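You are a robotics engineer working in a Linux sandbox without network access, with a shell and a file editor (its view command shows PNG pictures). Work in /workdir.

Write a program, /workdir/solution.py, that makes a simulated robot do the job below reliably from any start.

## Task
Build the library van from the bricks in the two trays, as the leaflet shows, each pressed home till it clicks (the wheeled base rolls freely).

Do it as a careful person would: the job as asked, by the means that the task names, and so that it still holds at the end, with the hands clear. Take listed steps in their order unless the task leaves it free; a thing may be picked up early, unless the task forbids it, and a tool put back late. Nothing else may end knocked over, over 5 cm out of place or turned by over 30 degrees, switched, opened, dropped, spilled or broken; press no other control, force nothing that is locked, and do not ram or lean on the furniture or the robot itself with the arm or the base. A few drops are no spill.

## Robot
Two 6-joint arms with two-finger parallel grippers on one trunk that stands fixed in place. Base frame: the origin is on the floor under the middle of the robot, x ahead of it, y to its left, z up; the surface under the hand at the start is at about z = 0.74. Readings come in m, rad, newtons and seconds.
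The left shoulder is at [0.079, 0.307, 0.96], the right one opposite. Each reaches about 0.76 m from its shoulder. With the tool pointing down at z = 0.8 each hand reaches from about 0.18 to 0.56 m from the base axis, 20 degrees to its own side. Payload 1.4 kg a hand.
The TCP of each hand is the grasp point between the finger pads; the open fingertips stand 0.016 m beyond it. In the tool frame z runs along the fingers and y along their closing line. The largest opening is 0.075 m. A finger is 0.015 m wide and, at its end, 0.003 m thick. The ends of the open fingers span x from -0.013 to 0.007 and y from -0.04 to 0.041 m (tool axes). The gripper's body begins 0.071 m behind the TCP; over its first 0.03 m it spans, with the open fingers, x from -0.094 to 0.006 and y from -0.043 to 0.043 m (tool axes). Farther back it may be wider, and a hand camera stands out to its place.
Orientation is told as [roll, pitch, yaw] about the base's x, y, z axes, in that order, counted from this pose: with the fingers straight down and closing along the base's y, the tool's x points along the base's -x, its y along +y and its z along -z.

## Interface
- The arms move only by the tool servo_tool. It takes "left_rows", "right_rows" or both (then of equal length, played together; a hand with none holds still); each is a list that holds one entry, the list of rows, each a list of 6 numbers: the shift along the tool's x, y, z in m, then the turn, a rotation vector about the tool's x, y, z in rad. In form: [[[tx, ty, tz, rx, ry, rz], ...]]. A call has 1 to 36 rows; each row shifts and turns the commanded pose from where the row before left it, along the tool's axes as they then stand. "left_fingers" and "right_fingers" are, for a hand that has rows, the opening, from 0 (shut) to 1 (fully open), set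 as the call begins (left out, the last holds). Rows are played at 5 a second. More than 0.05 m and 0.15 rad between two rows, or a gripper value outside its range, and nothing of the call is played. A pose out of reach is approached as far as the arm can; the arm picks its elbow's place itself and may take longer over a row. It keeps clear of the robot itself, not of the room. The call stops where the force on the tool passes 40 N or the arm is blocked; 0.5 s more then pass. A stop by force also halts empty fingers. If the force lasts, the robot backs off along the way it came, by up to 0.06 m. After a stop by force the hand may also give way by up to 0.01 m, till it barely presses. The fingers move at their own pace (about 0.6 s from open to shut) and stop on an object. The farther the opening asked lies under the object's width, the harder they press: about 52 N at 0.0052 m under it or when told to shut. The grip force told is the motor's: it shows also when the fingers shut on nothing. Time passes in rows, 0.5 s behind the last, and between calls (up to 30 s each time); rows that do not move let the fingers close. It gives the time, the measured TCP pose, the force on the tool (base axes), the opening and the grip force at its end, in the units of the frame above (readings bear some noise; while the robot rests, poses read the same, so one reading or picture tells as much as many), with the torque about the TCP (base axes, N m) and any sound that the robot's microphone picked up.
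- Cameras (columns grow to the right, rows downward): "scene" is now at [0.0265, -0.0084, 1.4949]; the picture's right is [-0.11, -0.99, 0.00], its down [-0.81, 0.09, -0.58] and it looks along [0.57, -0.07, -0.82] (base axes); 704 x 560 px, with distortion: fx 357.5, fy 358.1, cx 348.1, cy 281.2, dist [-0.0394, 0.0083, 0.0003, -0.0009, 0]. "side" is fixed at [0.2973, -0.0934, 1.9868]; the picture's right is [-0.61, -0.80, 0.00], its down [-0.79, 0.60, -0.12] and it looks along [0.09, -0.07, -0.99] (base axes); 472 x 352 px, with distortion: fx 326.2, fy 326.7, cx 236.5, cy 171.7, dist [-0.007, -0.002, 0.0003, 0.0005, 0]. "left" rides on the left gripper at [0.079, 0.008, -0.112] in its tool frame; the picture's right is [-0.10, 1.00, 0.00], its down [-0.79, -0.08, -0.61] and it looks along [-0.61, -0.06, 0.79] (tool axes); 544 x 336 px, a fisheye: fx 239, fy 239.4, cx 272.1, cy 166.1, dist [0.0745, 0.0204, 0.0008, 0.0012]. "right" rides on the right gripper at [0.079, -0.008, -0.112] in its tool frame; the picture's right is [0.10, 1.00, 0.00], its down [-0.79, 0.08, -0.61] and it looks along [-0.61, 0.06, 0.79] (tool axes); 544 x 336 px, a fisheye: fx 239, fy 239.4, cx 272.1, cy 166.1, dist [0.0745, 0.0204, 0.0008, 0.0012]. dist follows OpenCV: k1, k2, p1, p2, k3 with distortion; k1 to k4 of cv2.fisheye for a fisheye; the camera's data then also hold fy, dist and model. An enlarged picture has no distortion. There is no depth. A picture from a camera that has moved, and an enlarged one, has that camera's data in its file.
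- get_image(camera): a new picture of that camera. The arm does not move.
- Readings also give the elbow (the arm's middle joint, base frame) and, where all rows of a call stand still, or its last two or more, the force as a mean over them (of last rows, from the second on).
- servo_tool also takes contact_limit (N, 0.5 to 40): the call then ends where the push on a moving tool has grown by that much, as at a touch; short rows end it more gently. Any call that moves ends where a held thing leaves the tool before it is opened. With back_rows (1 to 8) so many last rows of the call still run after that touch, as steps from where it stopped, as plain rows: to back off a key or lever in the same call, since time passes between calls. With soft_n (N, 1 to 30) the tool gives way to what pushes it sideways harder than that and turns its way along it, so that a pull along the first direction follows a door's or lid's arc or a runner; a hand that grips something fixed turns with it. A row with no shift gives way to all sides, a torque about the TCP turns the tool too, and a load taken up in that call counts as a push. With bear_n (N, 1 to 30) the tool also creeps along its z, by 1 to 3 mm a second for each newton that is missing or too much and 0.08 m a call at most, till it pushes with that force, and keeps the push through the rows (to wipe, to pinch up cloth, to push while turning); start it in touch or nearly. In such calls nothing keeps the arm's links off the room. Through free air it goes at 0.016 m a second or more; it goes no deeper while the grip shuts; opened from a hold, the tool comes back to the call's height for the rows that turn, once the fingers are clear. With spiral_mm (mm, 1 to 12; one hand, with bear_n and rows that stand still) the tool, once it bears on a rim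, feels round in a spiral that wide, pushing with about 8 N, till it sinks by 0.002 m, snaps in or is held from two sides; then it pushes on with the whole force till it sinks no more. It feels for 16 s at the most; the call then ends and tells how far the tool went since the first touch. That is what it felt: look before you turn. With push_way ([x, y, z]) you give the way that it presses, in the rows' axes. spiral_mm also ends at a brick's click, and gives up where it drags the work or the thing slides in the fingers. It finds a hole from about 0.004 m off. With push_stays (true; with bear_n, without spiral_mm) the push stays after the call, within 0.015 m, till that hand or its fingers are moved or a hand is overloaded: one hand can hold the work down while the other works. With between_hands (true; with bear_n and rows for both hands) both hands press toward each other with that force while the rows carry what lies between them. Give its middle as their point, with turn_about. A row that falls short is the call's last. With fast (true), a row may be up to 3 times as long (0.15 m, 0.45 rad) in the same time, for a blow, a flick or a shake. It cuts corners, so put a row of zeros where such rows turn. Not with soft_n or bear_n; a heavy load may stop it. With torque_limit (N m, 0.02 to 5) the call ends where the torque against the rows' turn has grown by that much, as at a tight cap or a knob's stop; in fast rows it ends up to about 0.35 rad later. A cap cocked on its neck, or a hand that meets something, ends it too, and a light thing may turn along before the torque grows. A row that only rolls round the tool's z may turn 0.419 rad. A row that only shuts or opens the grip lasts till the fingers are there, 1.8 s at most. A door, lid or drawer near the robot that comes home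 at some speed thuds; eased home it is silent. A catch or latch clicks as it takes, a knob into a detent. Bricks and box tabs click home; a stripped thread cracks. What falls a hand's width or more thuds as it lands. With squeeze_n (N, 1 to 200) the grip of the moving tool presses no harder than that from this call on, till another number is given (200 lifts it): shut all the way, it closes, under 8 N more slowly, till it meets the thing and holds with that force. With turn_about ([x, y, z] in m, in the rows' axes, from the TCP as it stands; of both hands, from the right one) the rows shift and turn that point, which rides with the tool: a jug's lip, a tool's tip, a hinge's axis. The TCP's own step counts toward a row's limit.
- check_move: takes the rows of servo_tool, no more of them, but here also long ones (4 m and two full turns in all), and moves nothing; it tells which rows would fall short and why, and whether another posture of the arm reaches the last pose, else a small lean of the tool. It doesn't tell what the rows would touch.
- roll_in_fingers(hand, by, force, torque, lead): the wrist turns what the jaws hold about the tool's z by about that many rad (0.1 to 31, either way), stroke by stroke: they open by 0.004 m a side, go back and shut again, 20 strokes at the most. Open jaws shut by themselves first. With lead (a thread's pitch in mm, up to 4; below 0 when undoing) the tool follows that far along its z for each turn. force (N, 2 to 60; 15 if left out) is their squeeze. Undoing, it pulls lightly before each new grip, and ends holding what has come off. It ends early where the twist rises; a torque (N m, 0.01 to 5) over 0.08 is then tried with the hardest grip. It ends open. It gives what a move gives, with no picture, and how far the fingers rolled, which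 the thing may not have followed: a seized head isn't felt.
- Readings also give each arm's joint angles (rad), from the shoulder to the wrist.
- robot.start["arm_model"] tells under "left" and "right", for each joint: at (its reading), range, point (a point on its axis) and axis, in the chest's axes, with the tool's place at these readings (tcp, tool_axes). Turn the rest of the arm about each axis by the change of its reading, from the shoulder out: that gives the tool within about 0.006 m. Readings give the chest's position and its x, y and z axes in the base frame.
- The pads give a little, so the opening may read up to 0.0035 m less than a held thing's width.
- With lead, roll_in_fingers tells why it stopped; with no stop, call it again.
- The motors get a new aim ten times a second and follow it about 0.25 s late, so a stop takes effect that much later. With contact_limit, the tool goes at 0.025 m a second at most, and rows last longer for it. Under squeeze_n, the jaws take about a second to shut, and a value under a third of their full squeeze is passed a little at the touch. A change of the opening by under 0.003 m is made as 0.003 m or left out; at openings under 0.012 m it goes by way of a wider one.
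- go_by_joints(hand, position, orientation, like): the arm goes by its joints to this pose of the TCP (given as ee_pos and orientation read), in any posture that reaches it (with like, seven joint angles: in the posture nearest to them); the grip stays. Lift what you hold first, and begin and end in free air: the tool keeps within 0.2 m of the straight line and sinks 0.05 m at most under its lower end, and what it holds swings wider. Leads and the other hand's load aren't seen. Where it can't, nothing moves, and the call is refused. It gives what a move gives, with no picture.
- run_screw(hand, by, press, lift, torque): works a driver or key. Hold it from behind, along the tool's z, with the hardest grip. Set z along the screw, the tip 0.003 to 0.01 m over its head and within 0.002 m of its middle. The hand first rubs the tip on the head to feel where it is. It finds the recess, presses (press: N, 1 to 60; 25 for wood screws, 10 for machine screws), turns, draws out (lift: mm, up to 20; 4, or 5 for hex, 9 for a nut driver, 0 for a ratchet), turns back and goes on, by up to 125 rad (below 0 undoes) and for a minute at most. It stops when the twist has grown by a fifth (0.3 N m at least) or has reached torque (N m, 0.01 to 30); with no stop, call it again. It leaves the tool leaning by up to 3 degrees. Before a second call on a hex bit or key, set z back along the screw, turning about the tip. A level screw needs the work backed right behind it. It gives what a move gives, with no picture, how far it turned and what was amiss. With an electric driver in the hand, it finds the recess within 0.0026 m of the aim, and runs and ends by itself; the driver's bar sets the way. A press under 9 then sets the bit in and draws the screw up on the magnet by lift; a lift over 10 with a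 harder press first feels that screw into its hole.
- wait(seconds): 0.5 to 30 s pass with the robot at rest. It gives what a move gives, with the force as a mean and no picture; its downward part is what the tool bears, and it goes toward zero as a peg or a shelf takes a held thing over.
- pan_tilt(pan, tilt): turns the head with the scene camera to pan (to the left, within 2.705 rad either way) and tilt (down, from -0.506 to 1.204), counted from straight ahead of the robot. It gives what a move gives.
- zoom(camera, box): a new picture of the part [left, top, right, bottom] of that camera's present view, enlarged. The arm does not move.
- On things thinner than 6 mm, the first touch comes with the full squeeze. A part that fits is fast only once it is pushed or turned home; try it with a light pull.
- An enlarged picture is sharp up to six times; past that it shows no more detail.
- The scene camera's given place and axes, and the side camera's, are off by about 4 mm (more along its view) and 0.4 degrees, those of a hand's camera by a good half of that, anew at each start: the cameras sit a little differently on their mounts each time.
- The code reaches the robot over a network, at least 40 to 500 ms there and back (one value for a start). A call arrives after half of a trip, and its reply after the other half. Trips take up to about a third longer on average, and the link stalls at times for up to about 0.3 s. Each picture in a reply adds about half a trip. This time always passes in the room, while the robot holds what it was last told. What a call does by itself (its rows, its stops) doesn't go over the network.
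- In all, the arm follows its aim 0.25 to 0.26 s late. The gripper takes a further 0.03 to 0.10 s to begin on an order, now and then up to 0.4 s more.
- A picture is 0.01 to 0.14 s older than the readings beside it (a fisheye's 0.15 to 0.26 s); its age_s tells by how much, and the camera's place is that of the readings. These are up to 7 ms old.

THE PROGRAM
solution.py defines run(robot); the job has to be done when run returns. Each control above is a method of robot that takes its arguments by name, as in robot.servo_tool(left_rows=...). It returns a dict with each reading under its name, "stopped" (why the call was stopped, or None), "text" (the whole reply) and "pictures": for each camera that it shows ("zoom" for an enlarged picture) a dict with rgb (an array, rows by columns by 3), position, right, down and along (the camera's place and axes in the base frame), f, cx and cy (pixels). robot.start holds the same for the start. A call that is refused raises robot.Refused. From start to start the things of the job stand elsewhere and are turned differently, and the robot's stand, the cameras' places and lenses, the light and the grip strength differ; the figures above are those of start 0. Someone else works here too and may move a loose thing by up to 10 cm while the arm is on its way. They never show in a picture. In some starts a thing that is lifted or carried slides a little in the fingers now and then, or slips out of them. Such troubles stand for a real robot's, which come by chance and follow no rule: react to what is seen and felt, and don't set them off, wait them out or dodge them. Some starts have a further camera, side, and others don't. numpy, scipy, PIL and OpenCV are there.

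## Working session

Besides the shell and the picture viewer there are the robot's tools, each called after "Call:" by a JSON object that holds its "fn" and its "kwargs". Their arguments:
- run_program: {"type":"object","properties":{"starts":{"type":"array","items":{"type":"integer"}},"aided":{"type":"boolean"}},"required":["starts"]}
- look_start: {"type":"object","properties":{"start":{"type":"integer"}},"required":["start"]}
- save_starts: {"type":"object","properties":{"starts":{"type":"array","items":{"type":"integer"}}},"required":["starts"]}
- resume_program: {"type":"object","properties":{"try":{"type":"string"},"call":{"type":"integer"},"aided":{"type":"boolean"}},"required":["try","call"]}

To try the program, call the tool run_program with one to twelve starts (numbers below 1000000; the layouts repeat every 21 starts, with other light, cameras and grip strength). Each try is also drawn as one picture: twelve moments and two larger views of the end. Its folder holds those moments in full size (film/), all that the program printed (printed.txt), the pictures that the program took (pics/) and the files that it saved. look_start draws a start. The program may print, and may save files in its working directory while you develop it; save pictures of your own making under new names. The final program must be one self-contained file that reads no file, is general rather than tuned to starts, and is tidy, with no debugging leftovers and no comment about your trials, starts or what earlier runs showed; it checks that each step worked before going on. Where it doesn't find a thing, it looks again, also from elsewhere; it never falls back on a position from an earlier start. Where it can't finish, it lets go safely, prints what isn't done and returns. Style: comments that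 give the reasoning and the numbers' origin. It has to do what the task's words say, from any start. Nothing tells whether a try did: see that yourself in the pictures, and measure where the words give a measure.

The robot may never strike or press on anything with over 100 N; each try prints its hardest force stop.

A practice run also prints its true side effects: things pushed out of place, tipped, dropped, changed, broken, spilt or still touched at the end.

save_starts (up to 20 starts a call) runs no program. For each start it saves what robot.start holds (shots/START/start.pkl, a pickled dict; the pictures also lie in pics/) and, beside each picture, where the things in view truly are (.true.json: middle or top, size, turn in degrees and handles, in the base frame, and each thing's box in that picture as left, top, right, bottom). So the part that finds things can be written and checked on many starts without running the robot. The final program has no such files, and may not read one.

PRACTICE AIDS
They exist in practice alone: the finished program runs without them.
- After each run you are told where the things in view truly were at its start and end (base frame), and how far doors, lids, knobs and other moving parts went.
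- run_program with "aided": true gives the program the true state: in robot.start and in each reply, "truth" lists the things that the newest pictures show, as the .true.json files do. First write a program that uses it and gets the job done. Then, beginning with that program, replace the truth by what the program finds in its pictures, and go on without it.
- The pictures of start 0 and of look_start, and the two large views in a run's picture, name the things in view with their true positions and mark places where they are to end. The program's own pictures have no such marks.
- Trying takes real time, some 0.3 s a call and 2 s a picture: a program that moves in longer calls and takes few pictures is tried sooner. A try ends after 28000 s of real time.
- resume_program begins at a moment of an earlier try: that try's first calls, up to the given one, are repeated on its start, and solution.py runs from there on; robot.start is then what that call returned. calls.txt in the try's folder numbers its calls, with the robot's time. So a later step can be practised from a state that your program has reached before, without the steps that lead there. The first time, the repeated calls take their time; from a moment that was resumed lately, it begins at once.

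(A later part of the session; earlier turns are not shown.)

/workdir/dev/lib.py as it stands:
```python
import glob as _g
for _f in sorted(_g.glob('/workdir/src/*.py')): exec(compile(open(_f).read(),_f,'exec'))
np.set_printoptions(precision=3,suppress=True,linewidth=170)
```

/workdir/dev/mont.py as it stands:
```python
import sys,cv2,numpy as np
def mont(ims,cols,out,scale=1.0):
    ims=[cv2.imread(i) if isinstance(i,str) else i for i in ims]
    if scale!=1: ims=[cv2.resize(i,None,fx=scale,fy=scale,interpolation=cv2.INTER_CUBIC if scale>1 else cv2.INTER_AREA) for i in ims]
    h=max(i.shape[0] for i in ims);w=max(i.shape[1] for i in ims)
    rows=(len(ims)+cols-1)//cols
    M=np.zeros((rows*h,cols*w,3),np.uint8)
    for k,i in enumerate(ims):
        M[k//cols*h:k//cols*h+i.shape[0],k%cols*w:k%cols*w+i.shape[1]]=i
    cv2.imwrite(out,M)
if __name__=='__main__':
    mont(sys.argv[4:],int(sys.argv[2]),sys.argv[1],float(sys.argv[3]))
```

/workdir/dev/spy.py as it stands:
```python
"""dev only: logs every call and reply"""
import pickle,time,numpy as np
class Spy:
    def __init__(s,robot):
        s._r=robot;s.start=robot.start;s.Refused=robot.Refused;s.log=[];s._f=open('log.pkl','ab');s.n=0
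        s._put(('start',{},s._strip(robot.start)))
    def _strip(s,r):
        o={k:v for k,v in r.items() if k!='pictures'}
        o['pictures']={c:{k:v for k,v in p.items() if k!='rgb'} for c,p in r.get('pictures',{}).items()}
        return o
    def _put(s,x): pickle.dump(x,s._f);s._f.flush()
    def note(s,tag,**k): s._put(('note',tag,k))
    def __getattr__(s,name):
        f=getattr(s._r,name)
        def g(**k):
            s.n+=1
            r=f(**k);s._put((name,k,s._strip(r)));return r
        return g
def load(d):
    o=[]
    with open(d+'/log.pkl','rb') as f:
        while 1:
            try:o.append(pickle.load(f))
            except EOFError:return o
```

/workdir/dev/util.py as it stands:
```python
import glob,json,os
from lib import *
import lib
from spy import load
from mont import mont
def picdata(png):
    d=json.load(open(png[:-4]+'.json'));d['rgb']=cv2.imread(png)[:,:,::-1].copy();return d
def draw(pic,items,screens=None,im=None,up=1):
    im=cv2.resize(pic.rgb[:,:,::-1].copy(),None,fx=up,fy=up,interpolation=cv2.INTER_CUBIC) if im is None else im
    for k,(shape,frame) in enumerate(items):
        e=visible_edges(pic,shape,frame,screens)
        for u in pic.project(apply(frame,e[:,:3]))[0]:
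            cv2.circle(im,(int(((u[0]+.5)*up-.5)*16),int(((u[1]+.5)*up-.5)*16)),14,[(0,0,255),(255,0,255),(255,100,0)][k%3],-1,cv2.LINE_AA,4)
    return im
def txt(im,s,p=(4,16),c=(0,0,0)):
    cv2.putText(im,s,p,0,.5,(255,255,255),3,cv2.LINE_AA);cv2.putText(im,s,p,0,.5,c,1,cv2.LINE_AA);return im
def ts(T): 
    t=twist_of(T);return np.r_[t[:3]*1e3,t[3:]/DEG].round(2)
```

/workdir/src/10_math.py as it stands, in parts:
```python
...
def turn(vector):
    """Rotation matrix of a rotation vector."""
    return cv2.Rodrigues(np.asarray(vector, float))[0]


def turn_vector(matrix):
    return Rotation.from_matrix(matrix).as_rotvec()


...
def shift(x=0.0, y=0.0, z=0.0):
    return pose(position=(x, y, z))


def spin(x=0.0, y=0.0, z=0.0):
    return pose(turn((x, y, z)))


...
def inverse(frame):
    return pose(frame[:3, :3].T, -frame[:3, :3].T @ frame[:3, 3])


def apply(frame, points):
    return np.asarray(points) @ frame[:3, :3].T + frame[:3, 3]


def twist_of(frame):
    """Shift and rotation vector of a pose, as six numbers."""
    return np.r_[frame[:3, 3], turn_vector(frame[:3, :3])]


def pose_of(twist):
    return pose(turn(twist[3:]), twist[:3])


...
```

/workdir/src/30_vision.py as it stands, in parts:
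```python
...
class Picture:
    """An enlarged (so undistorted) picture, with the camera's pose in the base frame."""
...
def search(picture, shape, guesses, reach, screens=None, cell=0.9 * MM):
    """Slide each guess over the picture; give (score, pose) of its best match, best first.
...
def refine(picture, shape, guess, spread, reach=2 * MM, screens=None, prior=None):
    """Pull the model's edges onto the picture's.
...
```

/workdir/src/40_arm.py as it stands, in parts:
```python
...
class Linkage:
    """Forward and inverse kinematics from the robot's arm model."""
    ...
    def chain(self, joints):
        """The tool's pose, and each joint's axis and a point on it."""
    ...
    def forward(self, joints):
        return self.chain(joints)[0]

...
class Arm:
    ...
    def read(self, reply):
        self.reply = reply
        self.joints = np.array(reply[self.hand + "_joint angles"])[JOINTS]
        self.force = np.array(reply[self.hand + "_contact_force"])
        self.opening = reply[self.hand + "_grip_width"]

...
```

Call:
{"fn": "run_program", "kwargs": {"starts": [0,5,7], "aided": true}}

```text
start 0: the program ran to its end; ended at 186 s after 81 calls; force stops 0; side effects: none; picture: runs/007_start0/film.png
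truly, at the start (base frame, m): black wheeled base middle [0.611, -0.098, 0.758], turned 94.0 degrees; teal two-by-four brick middle [0.582, -0.46, 0.758], turned 59.0 degrees; teal two-by-four brick middle [0.58, -0.373, 0.758], turned -9.0 degrees; teal two-by-four brick middle [0.625, 0.245, 0.758], turned -83.0 degrees; teal two-by-four sloped brick middle [0.401, -0.141, 0.752], turned 25.0 degrees; red one-by-two brick middle [0.523, 0.302, 0.758], turned -158.0 degrees; yellow one-by-two brick middle [0.516, 0.121, 0.758], turned 61.0 degrees; blue one-by-two brick middle [0.63, 0.037, 0.752], turned -172.0 degrees; green one-by-two brick middle [0.489, -0.436, 0.758], turned 102.0 degrees; purple one-by-two brick middle [0.352, -0.217, 0.752], turned -141.0 degrees; orange one-by-two brick middle [0.387, 0.195, 0.758], turned -40.0 degrees; white one-by-two window frame middle [0.425, 0.003, 0.761], turned 48.0 degrees; white one-by-two window frame middle [0.364, -0.58, 0.761], turned 34.0 degrees; white one-by-four window frame middle [0.526, -0.212, 0.761], turned 90.0 degrees; white one-by-four window frame middle [0.33, -0.471, 0.761], turned -45.0 degrees; teal two-by-four building plate middle [0.393, 0.423, 0.745], turned 144.0 degrees
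truly, at the end (base frame, m): black wheeled base middle [0.611, -0.098, 0.758], turned 94.0 degrees; teal two-by-four brick middle [0.582, -0.46, 0.758], turned 59.0 degrees; teal two-by-four brick middle [0.58, -0.373, 0.758], turned -9.0 degrees; teal two-by-four brick middle [0.625, 0.245, 0.758], turned -83.0 degrees; teal two-by-four sloped brick middle [0.401, -0.141, 0.752], turned 25.0 degrees; red one-by-two brick middle [0.523, 0.302, 0.758], turned -158.0 degrees; yellow one-by-two brick middle [0.516, 0.121, 0.758], turned 61.0 degrees; blue one-by-two brick middle [0.63, 0.037, 0.752], turned -172.0 degrees; green one-by-two brick middle [0.489, -0.436, 0.758], turned 102.0 degrees; purple one-by-two brick middle [0.352, -0.217, 0.752], turned -141.0 degrees; orange one-by-two brick middle [0.387, 0.195, 0.758], turned -40.0 degrees; white one-by-two window frame middle [0.425, 0.003, 0.761], turned 48.0 degrees; white one-by-two window frame middle [0.364, -0.58, 0.761], turned 34.0 degrees; white one-by-four window frame middle [0.526, -0.212, 0.761], turned 90.0 degrees; white one-by-four window frame middle [0.33, -0.471, 0.761], turned -45.0 degrees; teal two-by-four building plate middle [0.393, 0.423, 0.745], turned 144.0 degrees

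start 5: the program ran to its end; ended at 305 s after 147 calls; force stops 0; side effects: none; picture: runs/007_start5/film.png
truly, at the start (base frame, m): black wheeled base middle [0.598, 0.042, 0.758], turned 13.0 degrees; teal two-by-four brick middle [0.647, -0.069, 0.752], turned 89.0 degrees; teal two-by-four brick middle [0.433, 0.101, 0.752], turned -176.0 degrees; teal two-by-four brick middle [0.354, 0.174, 0.752], turned -143.0 degrees; teal two-by-four sloped brick middle [0.514, -0.344, 0.758], turned 136.0 degrees; red one-by-two brick middle [0.443, 0.153, 0.752], turned 69.0 degrees; yellow one-by-two brick middle [0.549, 0.145, 0.752], turned -168.0 degrees; blue one-by-two brick middle [0.532, 0.246, 0.758], turned 61.0 degrees; green one-by-two brick middle [0.335, -0.108, 0.752], turned 89.0 degrees; purple one-by-two brick middle [0.62, -0.226, 0.758], turned -164.0 degrees; orange one-by-two brick middle [0.326, 0.576, 0.752], turned 109.0 degrees; white one-by-two window frame middle [0.379, -0.193, 0.767], turned -106.0 degrees; white one-by-two window frame middle [0.399, -0.077, 0.761], turned -111.0 degrees; white one-by-four window frame middle [0.458, 0.001, 0.761], turned -105.0 degrees; white one-by-four window frame middle [0.42, -0.461, 0.761], turned 110.0 degrees; teal two-by-four building plate middle [0.505, 0.412, 0.751], turned -16.0 degrees
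truly, at the end (base frame, m): black wheeled base middle [0.598, 0.042, 0.758], turned 13.0 degrees; teal two-by-four brick middle [0.647, -0.069, 0.752], turned 89.0 degrees; teal two-by-four brick middle [0.433, 0.101, 0.752], turned -176.0 degrees; teal two-by-four brick middle [0.354, 0.174, 0.752], turned -143.0 degrees; teal two-by-four sloped brick middle [0.514, -0.344, 0.758], turned 136.0 degrees; red one-by-two brick middle [0.443, 0.153, 0.752], turned 69.0 degrees; yellow one-by-two brick middle [0.549, 0.145, 0.752], turned -168.0 degrees; blue one-by-two brick middle [0.532, 0.246, 0.758], turned 61.0 degrees; green one-by-two brick middle [0.335, -0.108, 0.752], turned 89.0 degrees; purple one-by-two brick middle [0.62, -0.226, 0.758], turned -164.0 degrees; orange one-by-two brick middle [0.326, 0.576, 0.752], turned 109.0 degrees; white one-by-two window frame middle [0.379, -0.193, 0.767], turned -106.0 degrees; white one-by-two window frame middle [0.399, -0.077, 0.761], turned -111.0 degrees; white one-by-four window frame middle [0.458, 0.001, 0.761], turned -105.0 degrees; white one-by-four window frame middle [0.42, -0.461, 0.761], turned 110.0 degrees; teal two-by-four building plate middle [0.505, 0.412, 0.751], turned -16.0 degrees

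start 7: the program ran to its end; ended at 231 s after 132 calls; force stops 0; side effects: none; picture: runs/007_start7/film.png
truly, at the start (base frame, m): black wheeled base middle [0.509, -0.059, 0.758], turned -57.0 degrees; teal two-by-four brick middle [0.452, -0.501, 0.758], turned -104.0 degrees; teal two-by-four brick middle [0.485, -0.335, 0.758], turned 157.0 degrees; teal two-by-four brick middle [0.379, 0.197, 0.758], turned 134.0 degrees; teal two-by-four sloped brick middle [0.611, -0.315, 0.758], turned -132.0 degrees; red one-by-two brick middle [0.353, 0.418, 0.752], turned 105.0 degrees; yellow one-by-two brick middle [0.585, 0.076, 0.758], turned -4.0 degrees; blue one-by-two brick middle [0.267, 0.121, 0.752], turned 112.0 degrees; green one-by-two brick middle [0.301, -0.558, 0.752], turned -15.0 degrees; purple one-by-two brick middle [0.36, -0.249, 0.752], turned 156.0 degrees; orange one-by-two brick middle [0.382, 0.082, 0.758], turned 179.0 degrees; white one-by-two window frame middle [0.302, -0.314, 0.761], turned -136.0 degrees; white one-by-two window frame middle [0.287, -0.398, 0.761], turned -117.0 degrees; white one-by-four window frame middle [0.541, -0.336, 0.767], turned 92.0 degrees; white one-by-four window frame middle [0.449, -0.185, 0.761], turned -32.0 degrees; teal two-by-four building plate middle [0.271, 0.377, 0.745], turned 83.0 degrees
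truly, at the end (base frame, m): black wheeled base middle [0.509, -0.059, 0.758], turned -57.0 degrees; teal two-by-four brick middle [0.452, -0.501, 0.758], turned -104.0 degrees; teal two-by-four brick middle [0.485, -0.335, 0.758], turned 157.0 degrees; teal two-by-four brick middle [0.379, 0.197, 0.758], turned 134.0 degrees; teal two-by-four sloped brick middle [0.611, -0.315, 0.758], turned -132.0 degrees; red one-by-two brick middle [0.353, 0.418, 0.752], turned 105.0 degrees; yellow one-by-two brick middle [0.585, 0.076, 0.758], turned -4.0 degrees; blue one-by-two brick middle [0.267, 0.121, 0.752], turned 112.0 degrees; green one-by-two brick middle [0.301, -0.558, 0.752], turned -15.0 degrees; purple one-by-two brick middle [0.36, -0.249, 0.752], turned 156.0 degrees; orange one-by-two brick middle [0.382, 0.082, 0.758], turned 179.0 degrees; white one-by-two window frame middle [0.302, -0.314, 0.761], turned -136.0 degrees; white one-by-two window frame middle [0.287, -0.398, 0.761], turned -117.0 degrees; white one-by-four window frame middle [0.541, -0.336, 0.767], turned 92.0 degrees; white one-by-four window frame middle [0.449, -0.185, 0.761], turned -32.0 degrees; teal two-by-four building plate middle [0.271, 0.377, 0.745], turned 83.0 degrees
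```

```bash
cd /workdir && cat > dev/c3.py <<'E'
import sys,time,pickle; sys.path.insert(0,'/workdir/dev')
from util import *
out={}
for s in (0,5,7):
    d=f'runs/007_start{s}';L=load(d);st=L[0][2]
    F=sorted(glob.glob(d+'/pics/*_zoom.png'))
    N=[l[2] for l in L if l[0]=='note']
    assert len(F)==len(N)
    O=[]
    for f,n in zip(F,N):
        pic=Picture(picdata(f));S=SHAPES[n['kind']]
        m=search(pic,S,[shift(z=dz)@n['frame']@spin(z=y*DEG) for y in(-6,-3,0,3,6) for dz in(-.01,0,.01)],.03)
        fs=[refine(pic,S,g[1],[.01]*3+[.1]*3,3*MM) for g in m[:4]]
        fs=[refine(pic,S,x.frame,[.01]*3+[.1]*3,1.5*MM) for x in fs]
        x=max(fs,key=lambda f:f.score)
        x=refine(pic,S,x.frame,[.01]*3+[.1]*3,1*MM)
        O.append(dict(n,rel=inverse(pic.camera)@x.frame,camera=pic.camera,score=x.score,cov=x.covariance,file=f))
        if s==5 and n['h']=='left':print(n['h'],n['kind'],n['tag_'],'%.2f'%x.score,ts(inverse(n['frame'])@x.frame),(np.sqrt(np.diag(x.covariance))*np.r_[[1e3]*3,[1/DEG]*3]).round(2))
    out[s]=(st,O)
pickle.dump(out,open('dev/c3.pkl','wb'))
E
python3 dev/c3.py
```

```text
left brick 2x4 view 0.61 [-2.7  11.42  5.7  -0.07  3.67 -0.15] [0.31 0.15 0.21 0.21 0.16 0.13]
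left brick 2x4 view 0.59 [-0.33  6.88 -4.   -0.15  3.24 -1.53] [0.11 0.19 0.21 0.25 0.31 0.23]
left brick 2x4 view 0.61 [-0.79  5.5  -7.18 -0.55  3.09 -1.57] [0.15 0.12 0.28 0.28 0.38 0.14]
left brick 2x4 view 0.51 [-2.65 10.8   3.62 -0.23  3.88 -0.78] [0.11 0.22 0.18 0.24 0.18 0.19]
left brick 2x4 view 0.53 [-0.27  9.87  1.52 -0.1   3.43 -1.44] [0.12 0.19 0.22 0.25 0.3  0.22]
left brick 2x4 view 0.59 [-4.93  4.82 -4.75 -1.38  3.49 -1.31] [0.19 0.09 0.32 0.25 0.28 0.1 ]
left brick 2x4 view 0.59 [-4.38  8.51  1.22 -0.75  3.58 -1.85] [0.11 0.16 0.17 0.21 0.17 0.15]
left brick 2x4 lash0+1 0.64 [-3.48  8.09 -2.87 -0.45  3.68 -1.2 ] [0.16 0.09 0.22 0.22 0.2  0.1 ]
left brick 2x4 lash0-1 0.63 [-1.96 10.04 -2.35 -0.53  3.67 -1.56] [0.16 0.1  0.22 0.22 0.2  0.1 ]
left brick 2x4 lash1+1 0.62 [-3.57  8.29 -1.43 -0.53  3.81 -1.3 ] [0.16 0.1  0.22 0.23 0.2  0.1 ]
left brick 2x4 lash1-1 0.64 [-1.82 10.   -3.25 -0.48  3.58 -1.51] [0.16 0.09 0.23 0.22 0.21 0.1 ]
left brick 2x4 lash2+1 0.64 [-2.24  8.69 -2.99 -0.42  3.63 -1.41] [0.16 0.1  0.22 0.22 0.2  0.1 ]
left brick 2x4 lash2-1 0.63 [-3.56  9.13 -1.9  -0.4   3.75 -1.34] [0.15 0.09 0.22 0.22 0.2  0.1 ]
left brick 2x4 lash3+1 0.63 [-2.39 10.56 -1.92 -0.37  3.75 -1.55] [0.16 0.1  0.23 0.23 0.2  0.1 ]
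left brick 2x4 lash3-1 0.64 [-3.    7.86 -2.24 -0.59  3.65 -1.3 ] [0.15 0.1  0.22 0.23 0.21 0.1 ]
left brick 2x4 lash4+1 0.65 [-1.9  10.39 -2.62 -0.36  3.66 -1.53] [0.16 0.1  0.22 0.23 0.2  0.1 ]
left brick 2x4 lash4-1 0.64 [-4.34  7.55 -2.07 -0.64  3.87 -1.32] [0.16 0.1  0.22 0.23 0.2  0.1 ]
left brick 2x4 lash5+1 0.64 [-2.36 10.37 -2.59 -0.38  3.65 -1.6 ] [0.15 0.1  0.22 0.22 0.2  0.1 ]
left brick 2x4 lash5-1 0.63 [-3.04  8.59 -2.02 -0.43  3.69 -1.2 ] [0.16 0.1  0.22 0.23 0.2  0.1 ]
left brick 2x4 view 0.54 [ 1.03  2.48 -2.11  0.86  3.59 -1.91] [0.2  0.2  0.15 0.2  0.14 0.17]
left brick 2x4 view 0.62 [-0.79  8.85  4.27  1.32  3.66 -1.01] [0.2  0.18 0.23 0.23 0.19 0.15]
left brick 2x4 view 0.50 [ 2.26  3.02 -1.21  1.03  2.95 -2.03] [0.22 0.1  0.22 0.21 0.18 0.11]
left brick 2x4 view 0.60 [ 0.    8.56  5.09  1.38  3.68 -0.9 ] [0.19 0.15 0.17 0.2  0.15 0.13]
left brick 2x4 view 0.63 [-2.87  5.83 -1.22  0.97  3.38 -1.62] [0.23 0.13 0.27 0.34 0.22 0.11]
left brick 2x4 view 0.59 [ 1.34  0.93 -4.42  0.78  3.14 -2.07] [0.26 0.17 0.22 0.22 0.17 0.15]
left brick 2x4 view 0.51 [ 1.98  6.46  2.57  1.45  3.73 -1.38] [0.12 0.21 0.16 0.22 0.16 0.18]
left window 1x4 view 0.55 [12.83  6.74  5.62  3.89  1.02 -0.79] [0.15 0.17 0.18 0.15 0.15 0.18]
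left window 1x4 view 0.51 [13.46  5.37  1.7   3.29  0.81 -1.92] [0.27 0.16 0.21 0.16 0.16 0.15]
left window 1x4 view 0.49 [ 9.63  7.8   0.14  3.72  1.   -1.5 ] [0.15 0.1  0.23 0.13 0.17 0.11]
left window 1x4 view 0.51 [13.3   7.91  8.12  4.54  0.88 -0.82] [0.1  0.23 0.2  0.21 0.17 0.28]
left window 1x4 view 0.50 [10.12  5.98 -3.13  3.68  0.77 -1.72] [0.12 0.13 0.28 0.16 0.19 0.16]
left window 1x4 view 0.51 [ 9.02  6.92 -2.21  3.88  1.23 -1.43] [0.11 0.1  0.27 0.15 0.19 0.13]
left window 1x4 view 0.27 [ 0.64  5.15  6.2  -2.69  2.71 -1.97] [1.11 0.07 0.8  0.18 0.53 0.15]
```

```bash
cd /workdir && cat > dev/c4.py <<'E'
import sys,time,pickle; sys.path.insert(0,'/workdir/dev')
from util import *
from scipy.optimize import least_squares
D=pickle.load(open('dev/c3.pkl','rb'))
def grav(link,q):
    T,ax,pt=link.chain(q)
    masses=[(1.2,(pt[1]+pt[2])/2,2),(1.0,(pt[2]+pt[3])/2,3),(.4,(pt[3]+pt[4])/2,4),(.4,pt[4],5),(.8,apply(T,(-.04,0,-.1)),6)]
    return np.array([sum(np.cross(p-pt[j],(0,0,-9.81*m))@ax[j] for m,p,k in masses if k>j) for j in range(6)])
for s,(st,O) in D.items():
  for h in('left','right'):
    o=[x for x in O if x['h']==h and x['score']>.4]
    if len(o)<15: continue
    link=Linkage(st,h)
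    q0=np.array(st[h+'_joint angles'])[JOINTS]
    ids=sorted({x['idx'] for x in o})
    for x in o:
        x['g']=grav(link,x['q']); x['lead']=np.clip((x['aim']-x['q']-np.array([0,-3,-4,-3,0,0])*1e-3)/DEAD_BAND,-1,1)
        x['mount']=inverse(link.forward(x['q']))@x['camera']
    M=o[0]['mount']
    def res(p,use):
        off,mo,fl,b=p[:6],p[6:12],p[12:18]*use[0],p[18:24]*use[1]
        R=[]
        for x in o:
            i=ids.index(x['idx']);l=p[24+3*i:27+3*i]
            C=link.forward(x['q']+off+fl*x['g']+b*x['lead'])@M@pose_of(mo)
            W=shift(l[0],l[1])@x['frame']@spin(z=l[2])
            e=twist_of(inverse(W)@C@x['rel']);Rw=W[:3,:3]
            R.append(np.r_[Rw@e[:3]/.0005,Rw@e[3:]/.004])
        return np.r_[np.ravel(R),p[:6]/.03,p[6:9]/.002,p[9:12]/.004,p[12:18]/.01,p[18:24]/.005,p[24:]/np.tile([.0005,.0005,.005],len(ids))]
    print(s,h,len(o),'mount',ts(M),'spread',np.std([ts(inverse(M)@x['mount']) for x in o],0))
    for use in((0,0),(0,1),(1,1)):
        r=least_squares(res,np.zeros(24+3*len(ids)),args=(use,))
        e=r.fun[:6*len(o)].reshape(-1,6)*np.r_[[.5]*3,[.004/DEG]*3]
        print(use,'rms',e.std(0).round(2),'off',(r.x[:6]*1e3).round(0),'mount',ts(pose_of(r.x[6:12])),'flex',(r.x[12:18]*1e3).round(1),'lash',(r.x[18:24]*1e3).round(1))
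    print(np.mean([x['g'] for x in o],0),np.std([x['g'] for x in o],0))
E
python3 dev/c4.py
```

```text
0 right 20 mount [  78.78   -7.44 -112.01  -30.47  -27.57   81.09] spread [0.299 0.247 0.391 0.115 0.066 0.076]
(0, 0) rms [1.7  3.32 1.35 0.28 0.36 0.35] off [ 10.  -9.  39. -75.  24.  47.] mount [ 0.99  6.41 -9.04  0.06  0.09  0.1 ] flex [-0.  0. -0.  0.  0.  0.] lash [-0.  0.  0.  0. -0.  0.]
(0, 1) rms [1.51 3.19 1.18 0.37 0.44 0.35] off [  9. -12.  48. -84.  23.  45.] mount [ 1.39  7.41 -9.93  0.24  0.19  0.16] flex [ 0.  0.  0. -0. -0.  0.] lash [ 0.9  0.2 -0.1  4.   4.4  0.7]
(1, 1) rms [1.29 3.01 1.02 0.34 0.45 0.36] off [ 10. -50.  35. -77.  22.  44.] mount [ 1.17  3.99 -5.87  0.12  0.05  0.05] flex [ 0.   1.4  6.  -8.8 57.9  0.5] lash [ 1.   0.  -0.4 -0.1  4.9  1.1]
[ 0.    11.103  5.298  0.587 -0.012 -0.   ] [0.    1.912 0.468 0.281 0.113 0.005]
5 left 32 mount [  80.4     7.69 -111.93  -28.41  -31.33   91.66] spread [0.307 0.22  0.286 0.07  0.072 0.073]
(0, 0) rms [1.19 1.39 1.1  0.26 0.26 0.15] off [-36.  12. -18.  50. -42.   2.] mount [ 0.89  0.88 -1.01  0.38  0.16  0.09] flex [ 0. -0.  0. -0.  0. -0.] lash [0. 0. 0. 0. 0. 0.]
(0, 1) rms [1.02 0.75 0.94 0.24 0.21 0.16] off [-36.  17. -25.  53. -42.   2.] mount [ 0.72  1.32 -1.59  0.31  0.15  0.08] flex [ 0.  0.  0.  0. -0.  0.] lash [-3.8 -2.3 -0.3 -2.6 -1.6 -0.6]
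(1, 1) rms [0.7  0.61 0.65 0.26 0.23 0.15] off [-35.  34. -60.  55. -41.   5.] mount [ 0.85  0.68 -0.75  0.22  0.14  0.07] flex [-0.  -1.2  4.4 16.7  0.8 -0.2] lash [-4.  -2.1 -0.6 -1.1 -2.3 -1.4]
[ 0.    10.15   4.966  0.42   0.002 -0.   ] [0.    2.063 0.371 0.243 0.103 0.003]
5 right 33 mount [  78.02   -7.09 -112.47  -30.56  -27.76   80.9 ] spread [0.293 0.256 0.228 0.081 0.076 0.081]
(0, 0) rms [0.83 1.15 0.94 0.43 0.34 0.23] off [ 6.  3.  5. -3. 18. -1.] mount [-1.73  0.83 -0.95  0.16 -0.04  0.03] flex [ 0.  0.  0. -0.  0.  0.] lash [-0. -0.  0. -0. -0. -0.]
(0, 1) rms [0.55 0.72 0.83 0.41 0.34 0.14] off [ 7.  5.  4. -3. 18. -0.] mount [-1.81  1.47 -0.84  0.13 -0.05  0.02] flex [-0. -0.  0.  0. -0.  0.] lash [-4.8 -1.5 -0.  -0.9 -1.2 -1.2]
(1, 1) rms [0.38 0.7  0.73 0.39 0.3  0.13] off [  7.   5. -29.   0.  17.  -0.] mount [-1.77  0.16  0.69  0.06 -0.06  0.01] flex [ 0.  -0.2  5.3 10.7  3.5 -0.6] lash [-5.  -1.   0.3  0.  -2.2 -1.6]
[ 0.    11.337  5.243  0.393 -0.007  0.   ] [0.    1.024 0.222 0.268 0.081 0.004]
7 left 25 mount [  80.31    7.59 -111.48  -28.49  -31.48   91.63] spread [0.221 0.199 0.235 0.071 0.064 0.064]
(0, 0) rms [1.35 1.63 1.29 0.41 0.29 0.19] off [-18.  20. -28.  51. -29.  -7.] mount [-0.04 -1.72  1.86  0.4   0.3   0.24] flex [ 0. -0.  0. -0.  0. -0.] lash [-0. -0.  0.  0. -0.  0.]
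(0, 1) rms [1.26 1.3  1.14 0.39 0.3  0.22] off [-17.  23. -33.  53. -29.  -3.] mount [-0.33 -1.82  1.86  0.43  0.33  0.27] flex [ 0. -0.  0. -0. -0. -0.] lash [-4.9 -1.5  1.  -2.  -1.  -3.7]
(1, 1) rms [0.78 0.98 0.73 0.34 0.35 0.19] off [-17.  39. -46.  65. -28.  -4.] mount [-0.27 -3.9   3.95  0.24  0.27  0.22] flex [ 0.  -1.6 -0.9 19.1 -9.   0. ] lash [-4.5 -1.8 -0.1 -1.6 -1.9 -0.9]
[ 0.     7.559  4.404  0.313  0.004 -0.   ] [0.    1.743 0.392 0.285 0.083 0.004]
7 right 32 mount [  78.37   -7.35 -111.83  -30.44  -27.7    81.08] spread [0.218 0.26  0.183 0.091 0.065 0.063]
(0, 0) rms [1.89 1.79 1.32 0.41 0.3  0.25] off [ 15.  53. -75.  99.  14.   4.] mount [-2.34  3.54 -0.24  0.07 -0.21 -0.08] flex [-0.  0. -0. -0. -0.  0.] lash [-0. -0. -0. -0.  0.  0.]
(0, 1) rms [1.84 1.1  1.04 0.37 0.25 0.17] off [ 15.  62. -90. 106.  14.   5.] mount [-1.83  4.1  -0.76  0.02 -0.22 -0.11] flex [-0. -0. -0.  0. -0. -0.] lash [-4.2 -2.   1.4 -1.9 -1.8 -3.4]
(1, 1) rms [1.45 0.9  1.07 0.36 0.3  0.18] off [ 15.  54. -28. 115.  15.   8.] mount [-1.61  1.14  1.04 -0.16 -0.25 -0.13] flex [ -0.    1.3 -16.6  33.1  -6.5   1.5] lash [-3.9 -2.1  1.  -0.2 -2.9 -4. ]
[ 0.    11.529  5.272  0.415  0.001  0.   ] [0.    0.967 0.255 0.25  0.084 0.004]
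```

```bash
cd /workdir && cat > dev/c4.py <<'E'
import sys,time,pickle; sys.path.insert(0,'/workdir/dev')
from util import *
from scipy.optimize import least_squares
D=pickle.load(open('dev/c3.pkl','rb'))
def grav(link,q):
    T,ax,pt=link.chain(q)
    masses=[(1.2,(pt[1]+pt[2])/2,2),(1.0,(pt[2]+pt[3])/2,3),(.4,(pt[3]+pt[4])/2,4),(.4,pt[4],5),(.8,apply(T,(-.04,0,-.1)),6)]
    return np.array([sum(np.cross(p-pt[j],(0,0,-9.81*m))@ax[j] for m,p,k in masses if k>j) for j in range(6)])
G=dict(off=[.04]*6,mount=[.002]*3+[.004]*3,tool=[.01]*3+[.04]*3,flex=[.005]*6,lash=[.005]*6,base=[.01]*3+[.04]*3,gain=[.03]*6,gsign=[.005]*6,sin=[.02]*6,cos=[.02]*6,sin2=[.01]*6,cos2=[.01]*6)
sets=[('off','mount','lash'),('off','mount','lash','tool'),('off','mount','lash','base'),('off','mount','lash','gain'),('off','mount','lash','gsign'),('off','mount','lash','flex','tool','base'),('off','mount','lash','sin','cos','sin2','cos2')]
for s,(st,O) in D.items():
  for h in('left','right'):
    o=[x for x in O if x['h']==h and x['score']>.4]
    if len(o)<15: continue
    link=Linkage(st,h)
    ids=sorted({x['idx'] for x in o})
    for x in o:
        x['g']=grav(link,x['q']); x['lead']=np.clip((x['aim']-x['q']-np.array([0,-3,-4,-3,0,0])*1e-3)/DEAD_BAND,-1,1)
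        x['mount']=inverse(link.forward(x['q']))@x['camera']
    M=pose_of(np.mean([twist_of(x['mount']) for x in o],0))
    qm=np.mean([x['q'] for x in o],0)
    def res(p,use):
        P={k:np.zeros(6) for k in G};P.update({k:p[6*i:6*i+6]*G[k] for i,k in enumerate(use)})
        R=[];B=shift(*link.points[0])@pose_of(P['base'])@shift(*-link.points[0]);Tm=pose_of(P['tool'])@M@pose_of(P['mount'])
        for x in o:
            i=6*len(use)+3*ids.index(x['idx']);l=p[i:i+3]*(.0004,.0004,.005);q=x['q']
            C=B@link.forward(q+P['off']+P['flex']*x['g']+P['lash']*x['lead']+P['gain']*(q-qm)+P['gsign']*np.tanh(x['g']/.03)+P['sin']*np.sin(q)+P['cos']*np.cos(q)+P['sin2']*np.sin(2*q)+P['cos2']*np.cos(2*q))@Tm
            W=shift(l[0],l[1])@x['frame']@spin(z=l[2])
            e=twist_of(inverse(W)@C@x['rel']);Rw=W[:3,:3]
            R.append(np.r_[Rw@e[:3]/.0005,Rw@e[3:]/.004])
        return np.r_[np.ravel(R),p]
    print(s,h,len(o))
    for use in sets:
        r=least_squares(res,np.zeros(6*len(use)+3*len(ids)),args=(use,),method='lm',max_nfev=300)
        e=r.fun[:6*len(o)].reshape(-1,6)*np.r_[[.5]*3,[.004/DEG]*3]
        print('  ',round(2*r.cost),e.std(0).round(2),' '.join(k+str((r.x[6*i:6*i+6]*G[k]*1e3).round(0).astype(int).tolist()).replace(' ','') for i,k in enumerate(use)))
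E
python3 dev/c4.py
```

```text
0 right 20
   1627 [1.53 3.23 1.2  0.38 0.46 0.35] off[9,-12,50,-84,23,43] mount[1,7,-10,6,4,3] lash[1,0,0,4,4,1]
   1582 [1.58 3.22 1.14 0.38 0.46 0.35] off[9,-11,51,-86,23,22] mount[0,0,0,0,0,0] lash[1,0,0,4,4,1] tool[1,3,-12,-5,7,20]
   1156 [1.63 2.99 0.8  0.35 0.3  0.36] off[5,10,15,-79,24,43] mount[1,6,-8,10,4,3] lash[1,0,2,3,5,1] base[-10,1,3,0,-1,5]
   1071 [1.24 2.96 0.62 0.32 0.45 0.38] off[14,-45,75,-78,23,46] mount[1,2,-4,2,2,2] lash[0,0,1,2,5,1] gain[22,-6,-26,-20,-32,0]
   1584 [1.53 3.16 1.25 0.34 0.45 0.34] off[9,-14,49,-80,22,43] mount[1,6,-9,4,4,3] lash[0,0,0,3,4,1] gsign[0,0,1,-2,4,-1]
   1092 [1.6  2.93 0.71 0.34 0.32 0.36] off[4,-9,12,-74,22,22] mount[0,0,0,0,0,0] lash[1,0,2,2,5,1] flex[0,1,2,-4,17,0] tool[1,2,-9,-3,11,21] base[-9,1,0,-3,-3,4]
   910 [0.92 2.65 0.68 0.37 0.44 0.32] off[-4,-34,69,-85,-22,43] mount[1,3,-5,5,4,3] lash[-1,-1,0,3,4,1] sin[-11,-3,6,-27,28,3] cos[12,-8,28,14,5,4] sin2[20,-2,1,11,6,-6] cos2[8,8,5,-3,-23,0]
5 left 32
   568 [1.1  0.79 1.01 0.25 0.22 0.16] off[-36,19,-28,54,-43,2] mount[1,1,-2,6,2,1] lash[-4,-2,0,-3,-2,-1]
   564 [1.09 0.79 1.02 0.25 0.22 0.16] off[-36,19,-28,54,-43,1] mount[0,0,0,0,0,0] lash[-4,-2,0,-3,-2,-1] tool[1,1,-2,-3,6,-2]
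   178 [0.58 0.54 0.44 0.17 0.19 0.11] off[-7,21,-2,49,-50,16] mount[2,3,-4,6,3,1] lash[-4,-2,0,-1,-2,-1] base[12,4,-4,0,-23,7]
   351 [0.65 0.59 0.73 0.31 0.31 0.17] off[-35,25,-41,62,-42,5] mount[1,1,-2,4,3,2] lash[-4,-2,0,-1,-2,-1] gain[-8,-13,-7,-19,0,0]
   539 [1.04 0.78 1.01 0.26 0.21 0.16] off[-36,19,-30,51,-42,3] mount[1,1,-2,6,2,1] lash[-4,-2,0,-3,-2,-1] gsign[0,0,0,5,-1,4]
   130 [0.5  0.55 0.34 0.14 0.12 0.1 ] off[-8,-8,-7,59,-46,8] mount[0,0,0,0,0,0] lash[-4,-2,-1,-1,-2,-1] flex[0,1,0,12,5,0] tool[0,2,-3,-3,4,-9] base[12,3,-8,-2,-17,8]
   306 [0.56 0.6  0.54 0.3  0.3  0.2 ] off[-25,39,-26,43,-33,6] mount[1,2,-3,5,3,2] lash[-4,-2,0,-1,-2,-1] sin[-11,-7,-20,5,-8,1] cos[-2,2,16,15,-26,-2] sin2[-2,-9,-5,0,11,-2] cos2[-1,5,-7,6,2,3]
5 right 33
   533 [0.58 0.78 0.84 0.41 0.34 0.14] off[7,6,3,-3,18,-2] mount[-2,2,-1,1,-2,-1] lash[-5,-2,0,-1,-1,-1]
   530 [0.57 0.78 0.84 0.41 0.33 0.14] off[7,7,3,-3,18,-1] mount[0,0,0,0,0,0] lash[-5,-2,0,-1,-1,-1] tool[-1,-2,-2,2,1,0]
   225 [0.42 0.64 0.37 0.26 0.31 0.14] off[3,17,20,-14,16,4] mount[-2,1,0,2,-3,-1] lash[-4,-1,0,0,-2,0] base[4,1,2,-1,-18,3]
   347 [0.36 0.61 0.73 0.39 0.33 0.15] off[9,6,-2,4,18,1] mount[-2,1,0,-1,-2,0] lash[-4,-1,0,0,-2,-2] gain[-15,-11,-12,-18,-1,0]
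   500 [0.43 0.74 0.83 0.41 0.32 0.13] off[7,7,1,-4,17,-1] mount[-2,2,-1,1,-3,-1] lash[-5,-1,0,-1,-3,-2] gsign[0,0,0,3,-2,-2]
   197 [0.3  0.61 0.36 0.26 0.29 0.14] off[2,4,-1,-5,17,1] mount[0,0,0,0,0,0] lash[-4,-1,0,0,-3,-1] flex[0,1,3,8,0,0] tool[-1,-2,0,3,1,2] base[3,2,-1,0,-18,2]
   332 [0.3  0.58 0.72 0.39 0.32 0.15] off[8,-5,7,-3,18,-2] mount[-2,1,0,-1,-2,-1] lash[-4,-1,0,0,-2,-1] sin[-8,3,-12,-5,3,1] cos[2,4,16,13,10,6] sin2[-4,7,-5,5,-3,0] cos2[-1,5,1,3,3,-2]
7 left 25
   1003 [1.35 1.43 1.24 0.39 0.3  0.22] off[-18,25,-37,55,-30,-1] mount[0,-2,2,6,6,5] lash[-5,-1,1,-2,-1,-4]
   994 [1.36 1.42 1.22 0.39 0.32 0.22] off[-19,25,-37,55,-30,0] mount[0,0,0,0,0,0] lash[-5,-1,1,-2,-1,-4] tool[1,1,3,-9,6,0]
   135 [0.55 0.54 0.3  0.14 0.24 0.18] off[0,19,15,35,-31,4] mount[1,2,-1,6,3,2] lash[-4,-2,0,-2,-3,-3] base[15,4,-4,2,-25,0]
   360 [0.71 0.57 0.66 0.33 0.41 0.25] off[-19,32,-55,70,-29,-2] mount[0,-4,3,2,6,5] lash[-3,-2,0,-1,-2,-1] gain[-48,-16,1,-18,-9,-3]
   840 [1.14 1.2  1.12 0.38 0.33 0.2 ] off[-19,24,-45,62,-28,-2] mount[0,-4,4,4,4,4] lash[-5,-2,1,-3,-1,-1] gsign[0,0,-1,7,-2,3]
   117 [0.56 0.5  0.32 0.14 0.19 0.18] off[-1,20,9,39,-30,1] mount[0,0,0,0,0,0] lash[-3,-2,-1,-2,-3,-2] flex[0,0,0,7,5,0] tool[0,1,0,-4,5,-2] base[14,4,-3,2,-25,1]
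   325 [0.67 0.49 0.66 0.3  0.4  0.21] off[-14,33,-55,61,-42,-10] mount[0,-4,4,3,6,4] lash[-3,-2,0,-1,-2,0] sin[-16,-11,-10,-4,3,-7] cos[1,7,-9,16,8,12] sin2[-19,-3,-1,-1,-1,6] cos2[1,-2,-6,3,-12,-6]
7 right 32
   1275 [1.85 1.22 1.06 0.37 0.25 0.17] off[15,64,-93,108,13,5] mount[-2,4,0,2,-4,-2] lash[-4,-2,1,-2,-2,-3]
   1268 [1.84 1.23 1.06 0.38 0.25 0.17] off[15,64,-93,107,13,2] mount[0,0,0,0,0,0] lash[-4,-2,1,-2,-2,-3] tool[-3,-2,-3,5,2,4]
   830 [1.72 0.8  0.95 0.4  0.24 0.18] off[7,70,-65,111,15,11] mount[-2,6,-2,2,-6,-4] lash[-4,-1,1,0,-3,-4] base[9,-1,-9,-8,-35,7]
   702 [1.45 0.65 1.04 0.33 0.31 0.24] off[20,78,-119,125,13,10] mount[-2,3,-1,-3,-6,-3] lash[-3,-2,0,0,-2,-3] gain[-48,23,26,-1,-14,-2]
   1216 [1.82 1.15 1.05 0.38 0.26 0.17] off[15,65,-95,103,13,6] mount[-2,4,-1,2,-4,-2] lash[-4,-2,1,-2,-3,-3] gsign[0,1,-1,6,-4,10]
   652 [1.41 0.69 0.74 0.35 0.29 0.18] off[6,-79,37,168,15,3] mount[0,0,0,0,0,0] lash[-4,-2,1,-1,-3,-4] flex[0,7,-21,25,6,0] tool[-3,-2,-4,6,1,5] base[13,-1,-35,-6,-28,6]
   349 [0.84 0.53 0.44 0.33 0.25 0.2 ] off[30,49,-62,80,23,11] mount[-2,5,-2,1,-5,-2] lash[-4,-2,0,-1,-3,-3] sin[-22,13,-33,12,-2,-3] cos[-9,11,-1,22,-10,-8] sin2[-6,8,-14,9,6,5] cos2[-14,0,8,-2,9,5]
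```

```bash
cd /workdir && cat > dev/c5.py <<'E'
exec(open('dev/c4.py').read().split('G=dict')[0])
# linearised model with many candidate terms; greedy forward selection shared over all data sets
def adj(axis,point): return np.r_[np.cross(point,axis),axis]   # world twist (v at origin, w)
sets=[]
for s,(st,O) in D.items():
  for h in('left','right'):
    o=[x for x in O if x['h']==h and x['score']>.4]
    if len(o)<15: continue
    link=Linkage(st,h);ids=sorted({x['idx'] for x in o})
    for x in o:
        x['g']=grav(link,x['q']); x['lead']=np.clip((x['aim']-x['q']-np.array([0,-3,-4,-3,0,0])*1e-3)/DEAD_BAND,-1,1)
        x['mount']=inverse(link.forward(x['q']))@x['camera']
    M=pose_of(np.mean([twist_of(x['mount']) for x in o],0))
    def res(p,x):
        i=18+3*ids.index(x['idx']);l=p[i:i+3]
        C=link.forward(x['q']+p[:6]+p[12:18]*x['lead'])@M@pose_of(p[6:12])
        W=shift(l[0],l[1])@x['frame']@spin(z=l[2]);P=C@x['rel']
        return np.r_[P[:3,3]-W[:3,3],turn_vector(P[:3,:3]@W[:3,:3].T)]
    sig=np.r_[[.04]*6,[.002]*3,[.004]*3,[.005]*6,[.0004,.0004,.005]*len(ids)];w=np.r_[[1/.0005]*3,[1/.004]*3]
    r=least_squares(lambda p:np.r_[np.ravel([res(p*sig,x)*w for x in o]),p],np.zeros(len(sig)),loss='soft_l1',f_scale=3)
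    e=r.fun[:6*len(o)].reshape(-1,6);keep=np.abs(e).max(1)<14
    if (~keep).any():print(s,h,'outliers',[(x['kind'],x['file'][-12:],round(x['score'],2)) for x,k in zip(o,keep) if not k],e[~keep]/2)
    o=[x for x,k in zip(o,keep) if k]
    f=lambda p:np.r_[np.ravel([res(p*sig,x)*w for x in o]),p]
    r=least_squares(f,r.x)
    cols={}
    for x in o:
        q=x['q']+r.x[:6]*.04;T,ax,pt=link.chain(q);P=x['frame'][:3,3]
        J=np.hstack([np.cross(ax,P-pt),ax]);c={}
        for j in range(6):
            c[f'flex{j}']=J[j]*x['g'][j]*.01;c[f'gain{j}']=J[j]*x['q'][j]*.03;c[f'gs{j}']=J[j]*np.tanh(x['g'][j]/.03)*.01
            for n,fn in(('sin',np.sin),('cos',np.cos)):
                for k in(1,2): c[f'{n}{k}_{j}']=J[j]*fn(k*x['q'][j])*.02
        for j in range(6):
            qq=q.copy();R=np.eye(3)
            for k in range(j): R=R@turn(link.axes[k]*(q[k]-link.at[k]))
            for a in range(3):
                c[f'link{j}t{a}']=np.r_[R[:,a],0,0,0]*.01;c[f'link{j}r{a}']=np.r_[np.cross(R[:,a],P-pt[j]),R[:,a]]*.03
        for a in range(3):
            c[f'wr{a}']=np.r_[0,0,0,np.eye(3)[a]]*.03; c[f'tr{a}']=np.r_[np.cross(T[:3,a],P-T[:3,3]),T[:3,a]]*.03;c[f'tt{a}']=np.r_[T[:3,a],0,0,0]*.01
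        for k,v in c.items(): cols.setdefault(k,[]).append(v*w)
    sets.append((s,h,r.jac,r.fun-r.jac@r.x,{k:np.ravel(v) for k,v in cols.items()},len(o)))
def fit(S,use):
    s,h,J,f,cols,n=S
    E=np.zeros((len(f),len(use)))
    for i,k in enumerate(use):E[:6*n,i]=cols[k]
    A=np.block([[J,E],[np.zeros((len(use),J.shape[1])),np.eye(len(use))]]);b=np.r_[f,np.zeros(len(use))]
    p=np.linalg.lstsq(A,-b,rcond=None)[0];e=A@p+b
    return e@e,p[J.shape[1]:],e[:6*n].reshape(-1,6).std(0),p[:18]
use=[];print([round(fit(S,use)[0]) for S in sets])
for it in range(9):
    sc=sorted((sum(fit(S,use+[k])[0] for S in sets),k) for k in sets[0][4] if k not in use)
    use.append(sc[0][1]);print([(round(a),b) for a,b in sc[:4]],[round(fit(S,use)[0]) for S in sets])
for S in sets: r=fit(S,use);print(S[:2],r[1].round(2),(r[2]*np.r_[[.5]*3,[.23]*3]).round(2),(r[3][:6]*40).round(),(r[3][12:]*5).round(1))
E
python3 dev/c5.py
```

```text
0 right outliers [('brick 2x4', '052_zoom.png', 0.61), ('brick 2x4', '077_zoom.png', 0.5)] [[-0.898 -9.887  4.806 -0.196 -0.445 -1.791]
 [-0.959 -9.379  0.887 -0.59   0.63  -1.892]]
[898, 568, 533, 1003, 1275]
[(2105, 'link0t0'), (3158, 'link1t0'), (3228, 'gain0'), (3238, 'sin1_0')] [278, 231, 388, 234, 973]
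[(1742, 'sin1_2'), (1750, 'cos2_2'), (1797, 'link0r1'), (1858, 'wr1')] [274, 228, 388, 233, 618]
[(1456, 'link0r1'), (1569, 'wr1'), (1604, 'link1t0'), (1611, 'flex2')] [266, 207, 232, 181, 571]
[(1348, 'link2t2'), (1356, 'flex3'), (1366, 'link0t2'), (1366, 'link1t2')] [259, 186, 228, 169, 505]
[(1254, 'flex3'), (1262, 'gs3'), (1267, 'cos1_3'), (1273, 'flex2')] [255, 163, 217, 132, 487]
[(1179, 'link1t0'), (1184, 'link2r2'), (1187, 'sin2_3'), (1188, 'gain0')] [239, 154, 209, 131, 446]
[(1091, 'sin2_2'), (1107, 'cos1_2'), (1113, 'gain2'), (1113, 'cos2_4')] [239, 145, 204, 131, 371]
[(1026, 'cos2_4'), (1026, 'sin2_3'), (1033, 'link2r2'), (1033, 'sin1_3')] [187, 143, 204, 131, 361]
[(962, 'sin2_3'), (972, 'sin1_3'), (976, 'gain1'), (985, 'gain2')] [183, 131, 197, 131, 320]
(0, 'right') [-1.3  -0.11 -0.27  0.38  1.13 -0.63 -0.02 -1.46  0.26] [0.69 1.04 0.35 0.17 0.24 0.18] [  7.  21. -26. -50.  -2.  43.] [-3.7 -0.3  0.7  0.4 -2.5  1.2]
(5, 'left') [ 1.36 -0.47 -0.54 -0.33  1.56 -0.24  0.08  0.19  0.33] [0.45 0.54 0.36 0.15 0.13 0.11] [-17.  19.   8.  32. -44.  15.] [-3.6 -2.1 -0.6 -0.5 -2.6 -1.3]
(5, 'right') [ 0.36 -0.25 -0.64  0.1   0.88 -0.11  0.05 -0.    0.25] [0.26 0.6  0.37 0.26 0.3  0.14] [  7.  17.  17. -12.  17.   5.] [-4.4 -1.4  0.1 -0.1 -2.7 -0.5]
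(7, 'left') [ 1.39  0.02 -0.75 -0.33  1.36 -0.01  0.04 -0.06  0.1 ] [0.51 0.53 0.39 0.17 0.19 0.18] [-13.  23.   5.  35. -28.  -3.] [-3.3 -2.  -0.4 -1.7 -3.7 -1.7]
(7, 'right') [ 1.97 -2.36 -0.43 -0.15  0.53 -1.65 -0.59  0.41  0.63] [0.87 0.58 0.42 0.32 0.22 0.18] [  5.  82. -48.  94.  24.   1.] [-4.2 -2.3  0.1 -1.  -3.2 -3.8]
```

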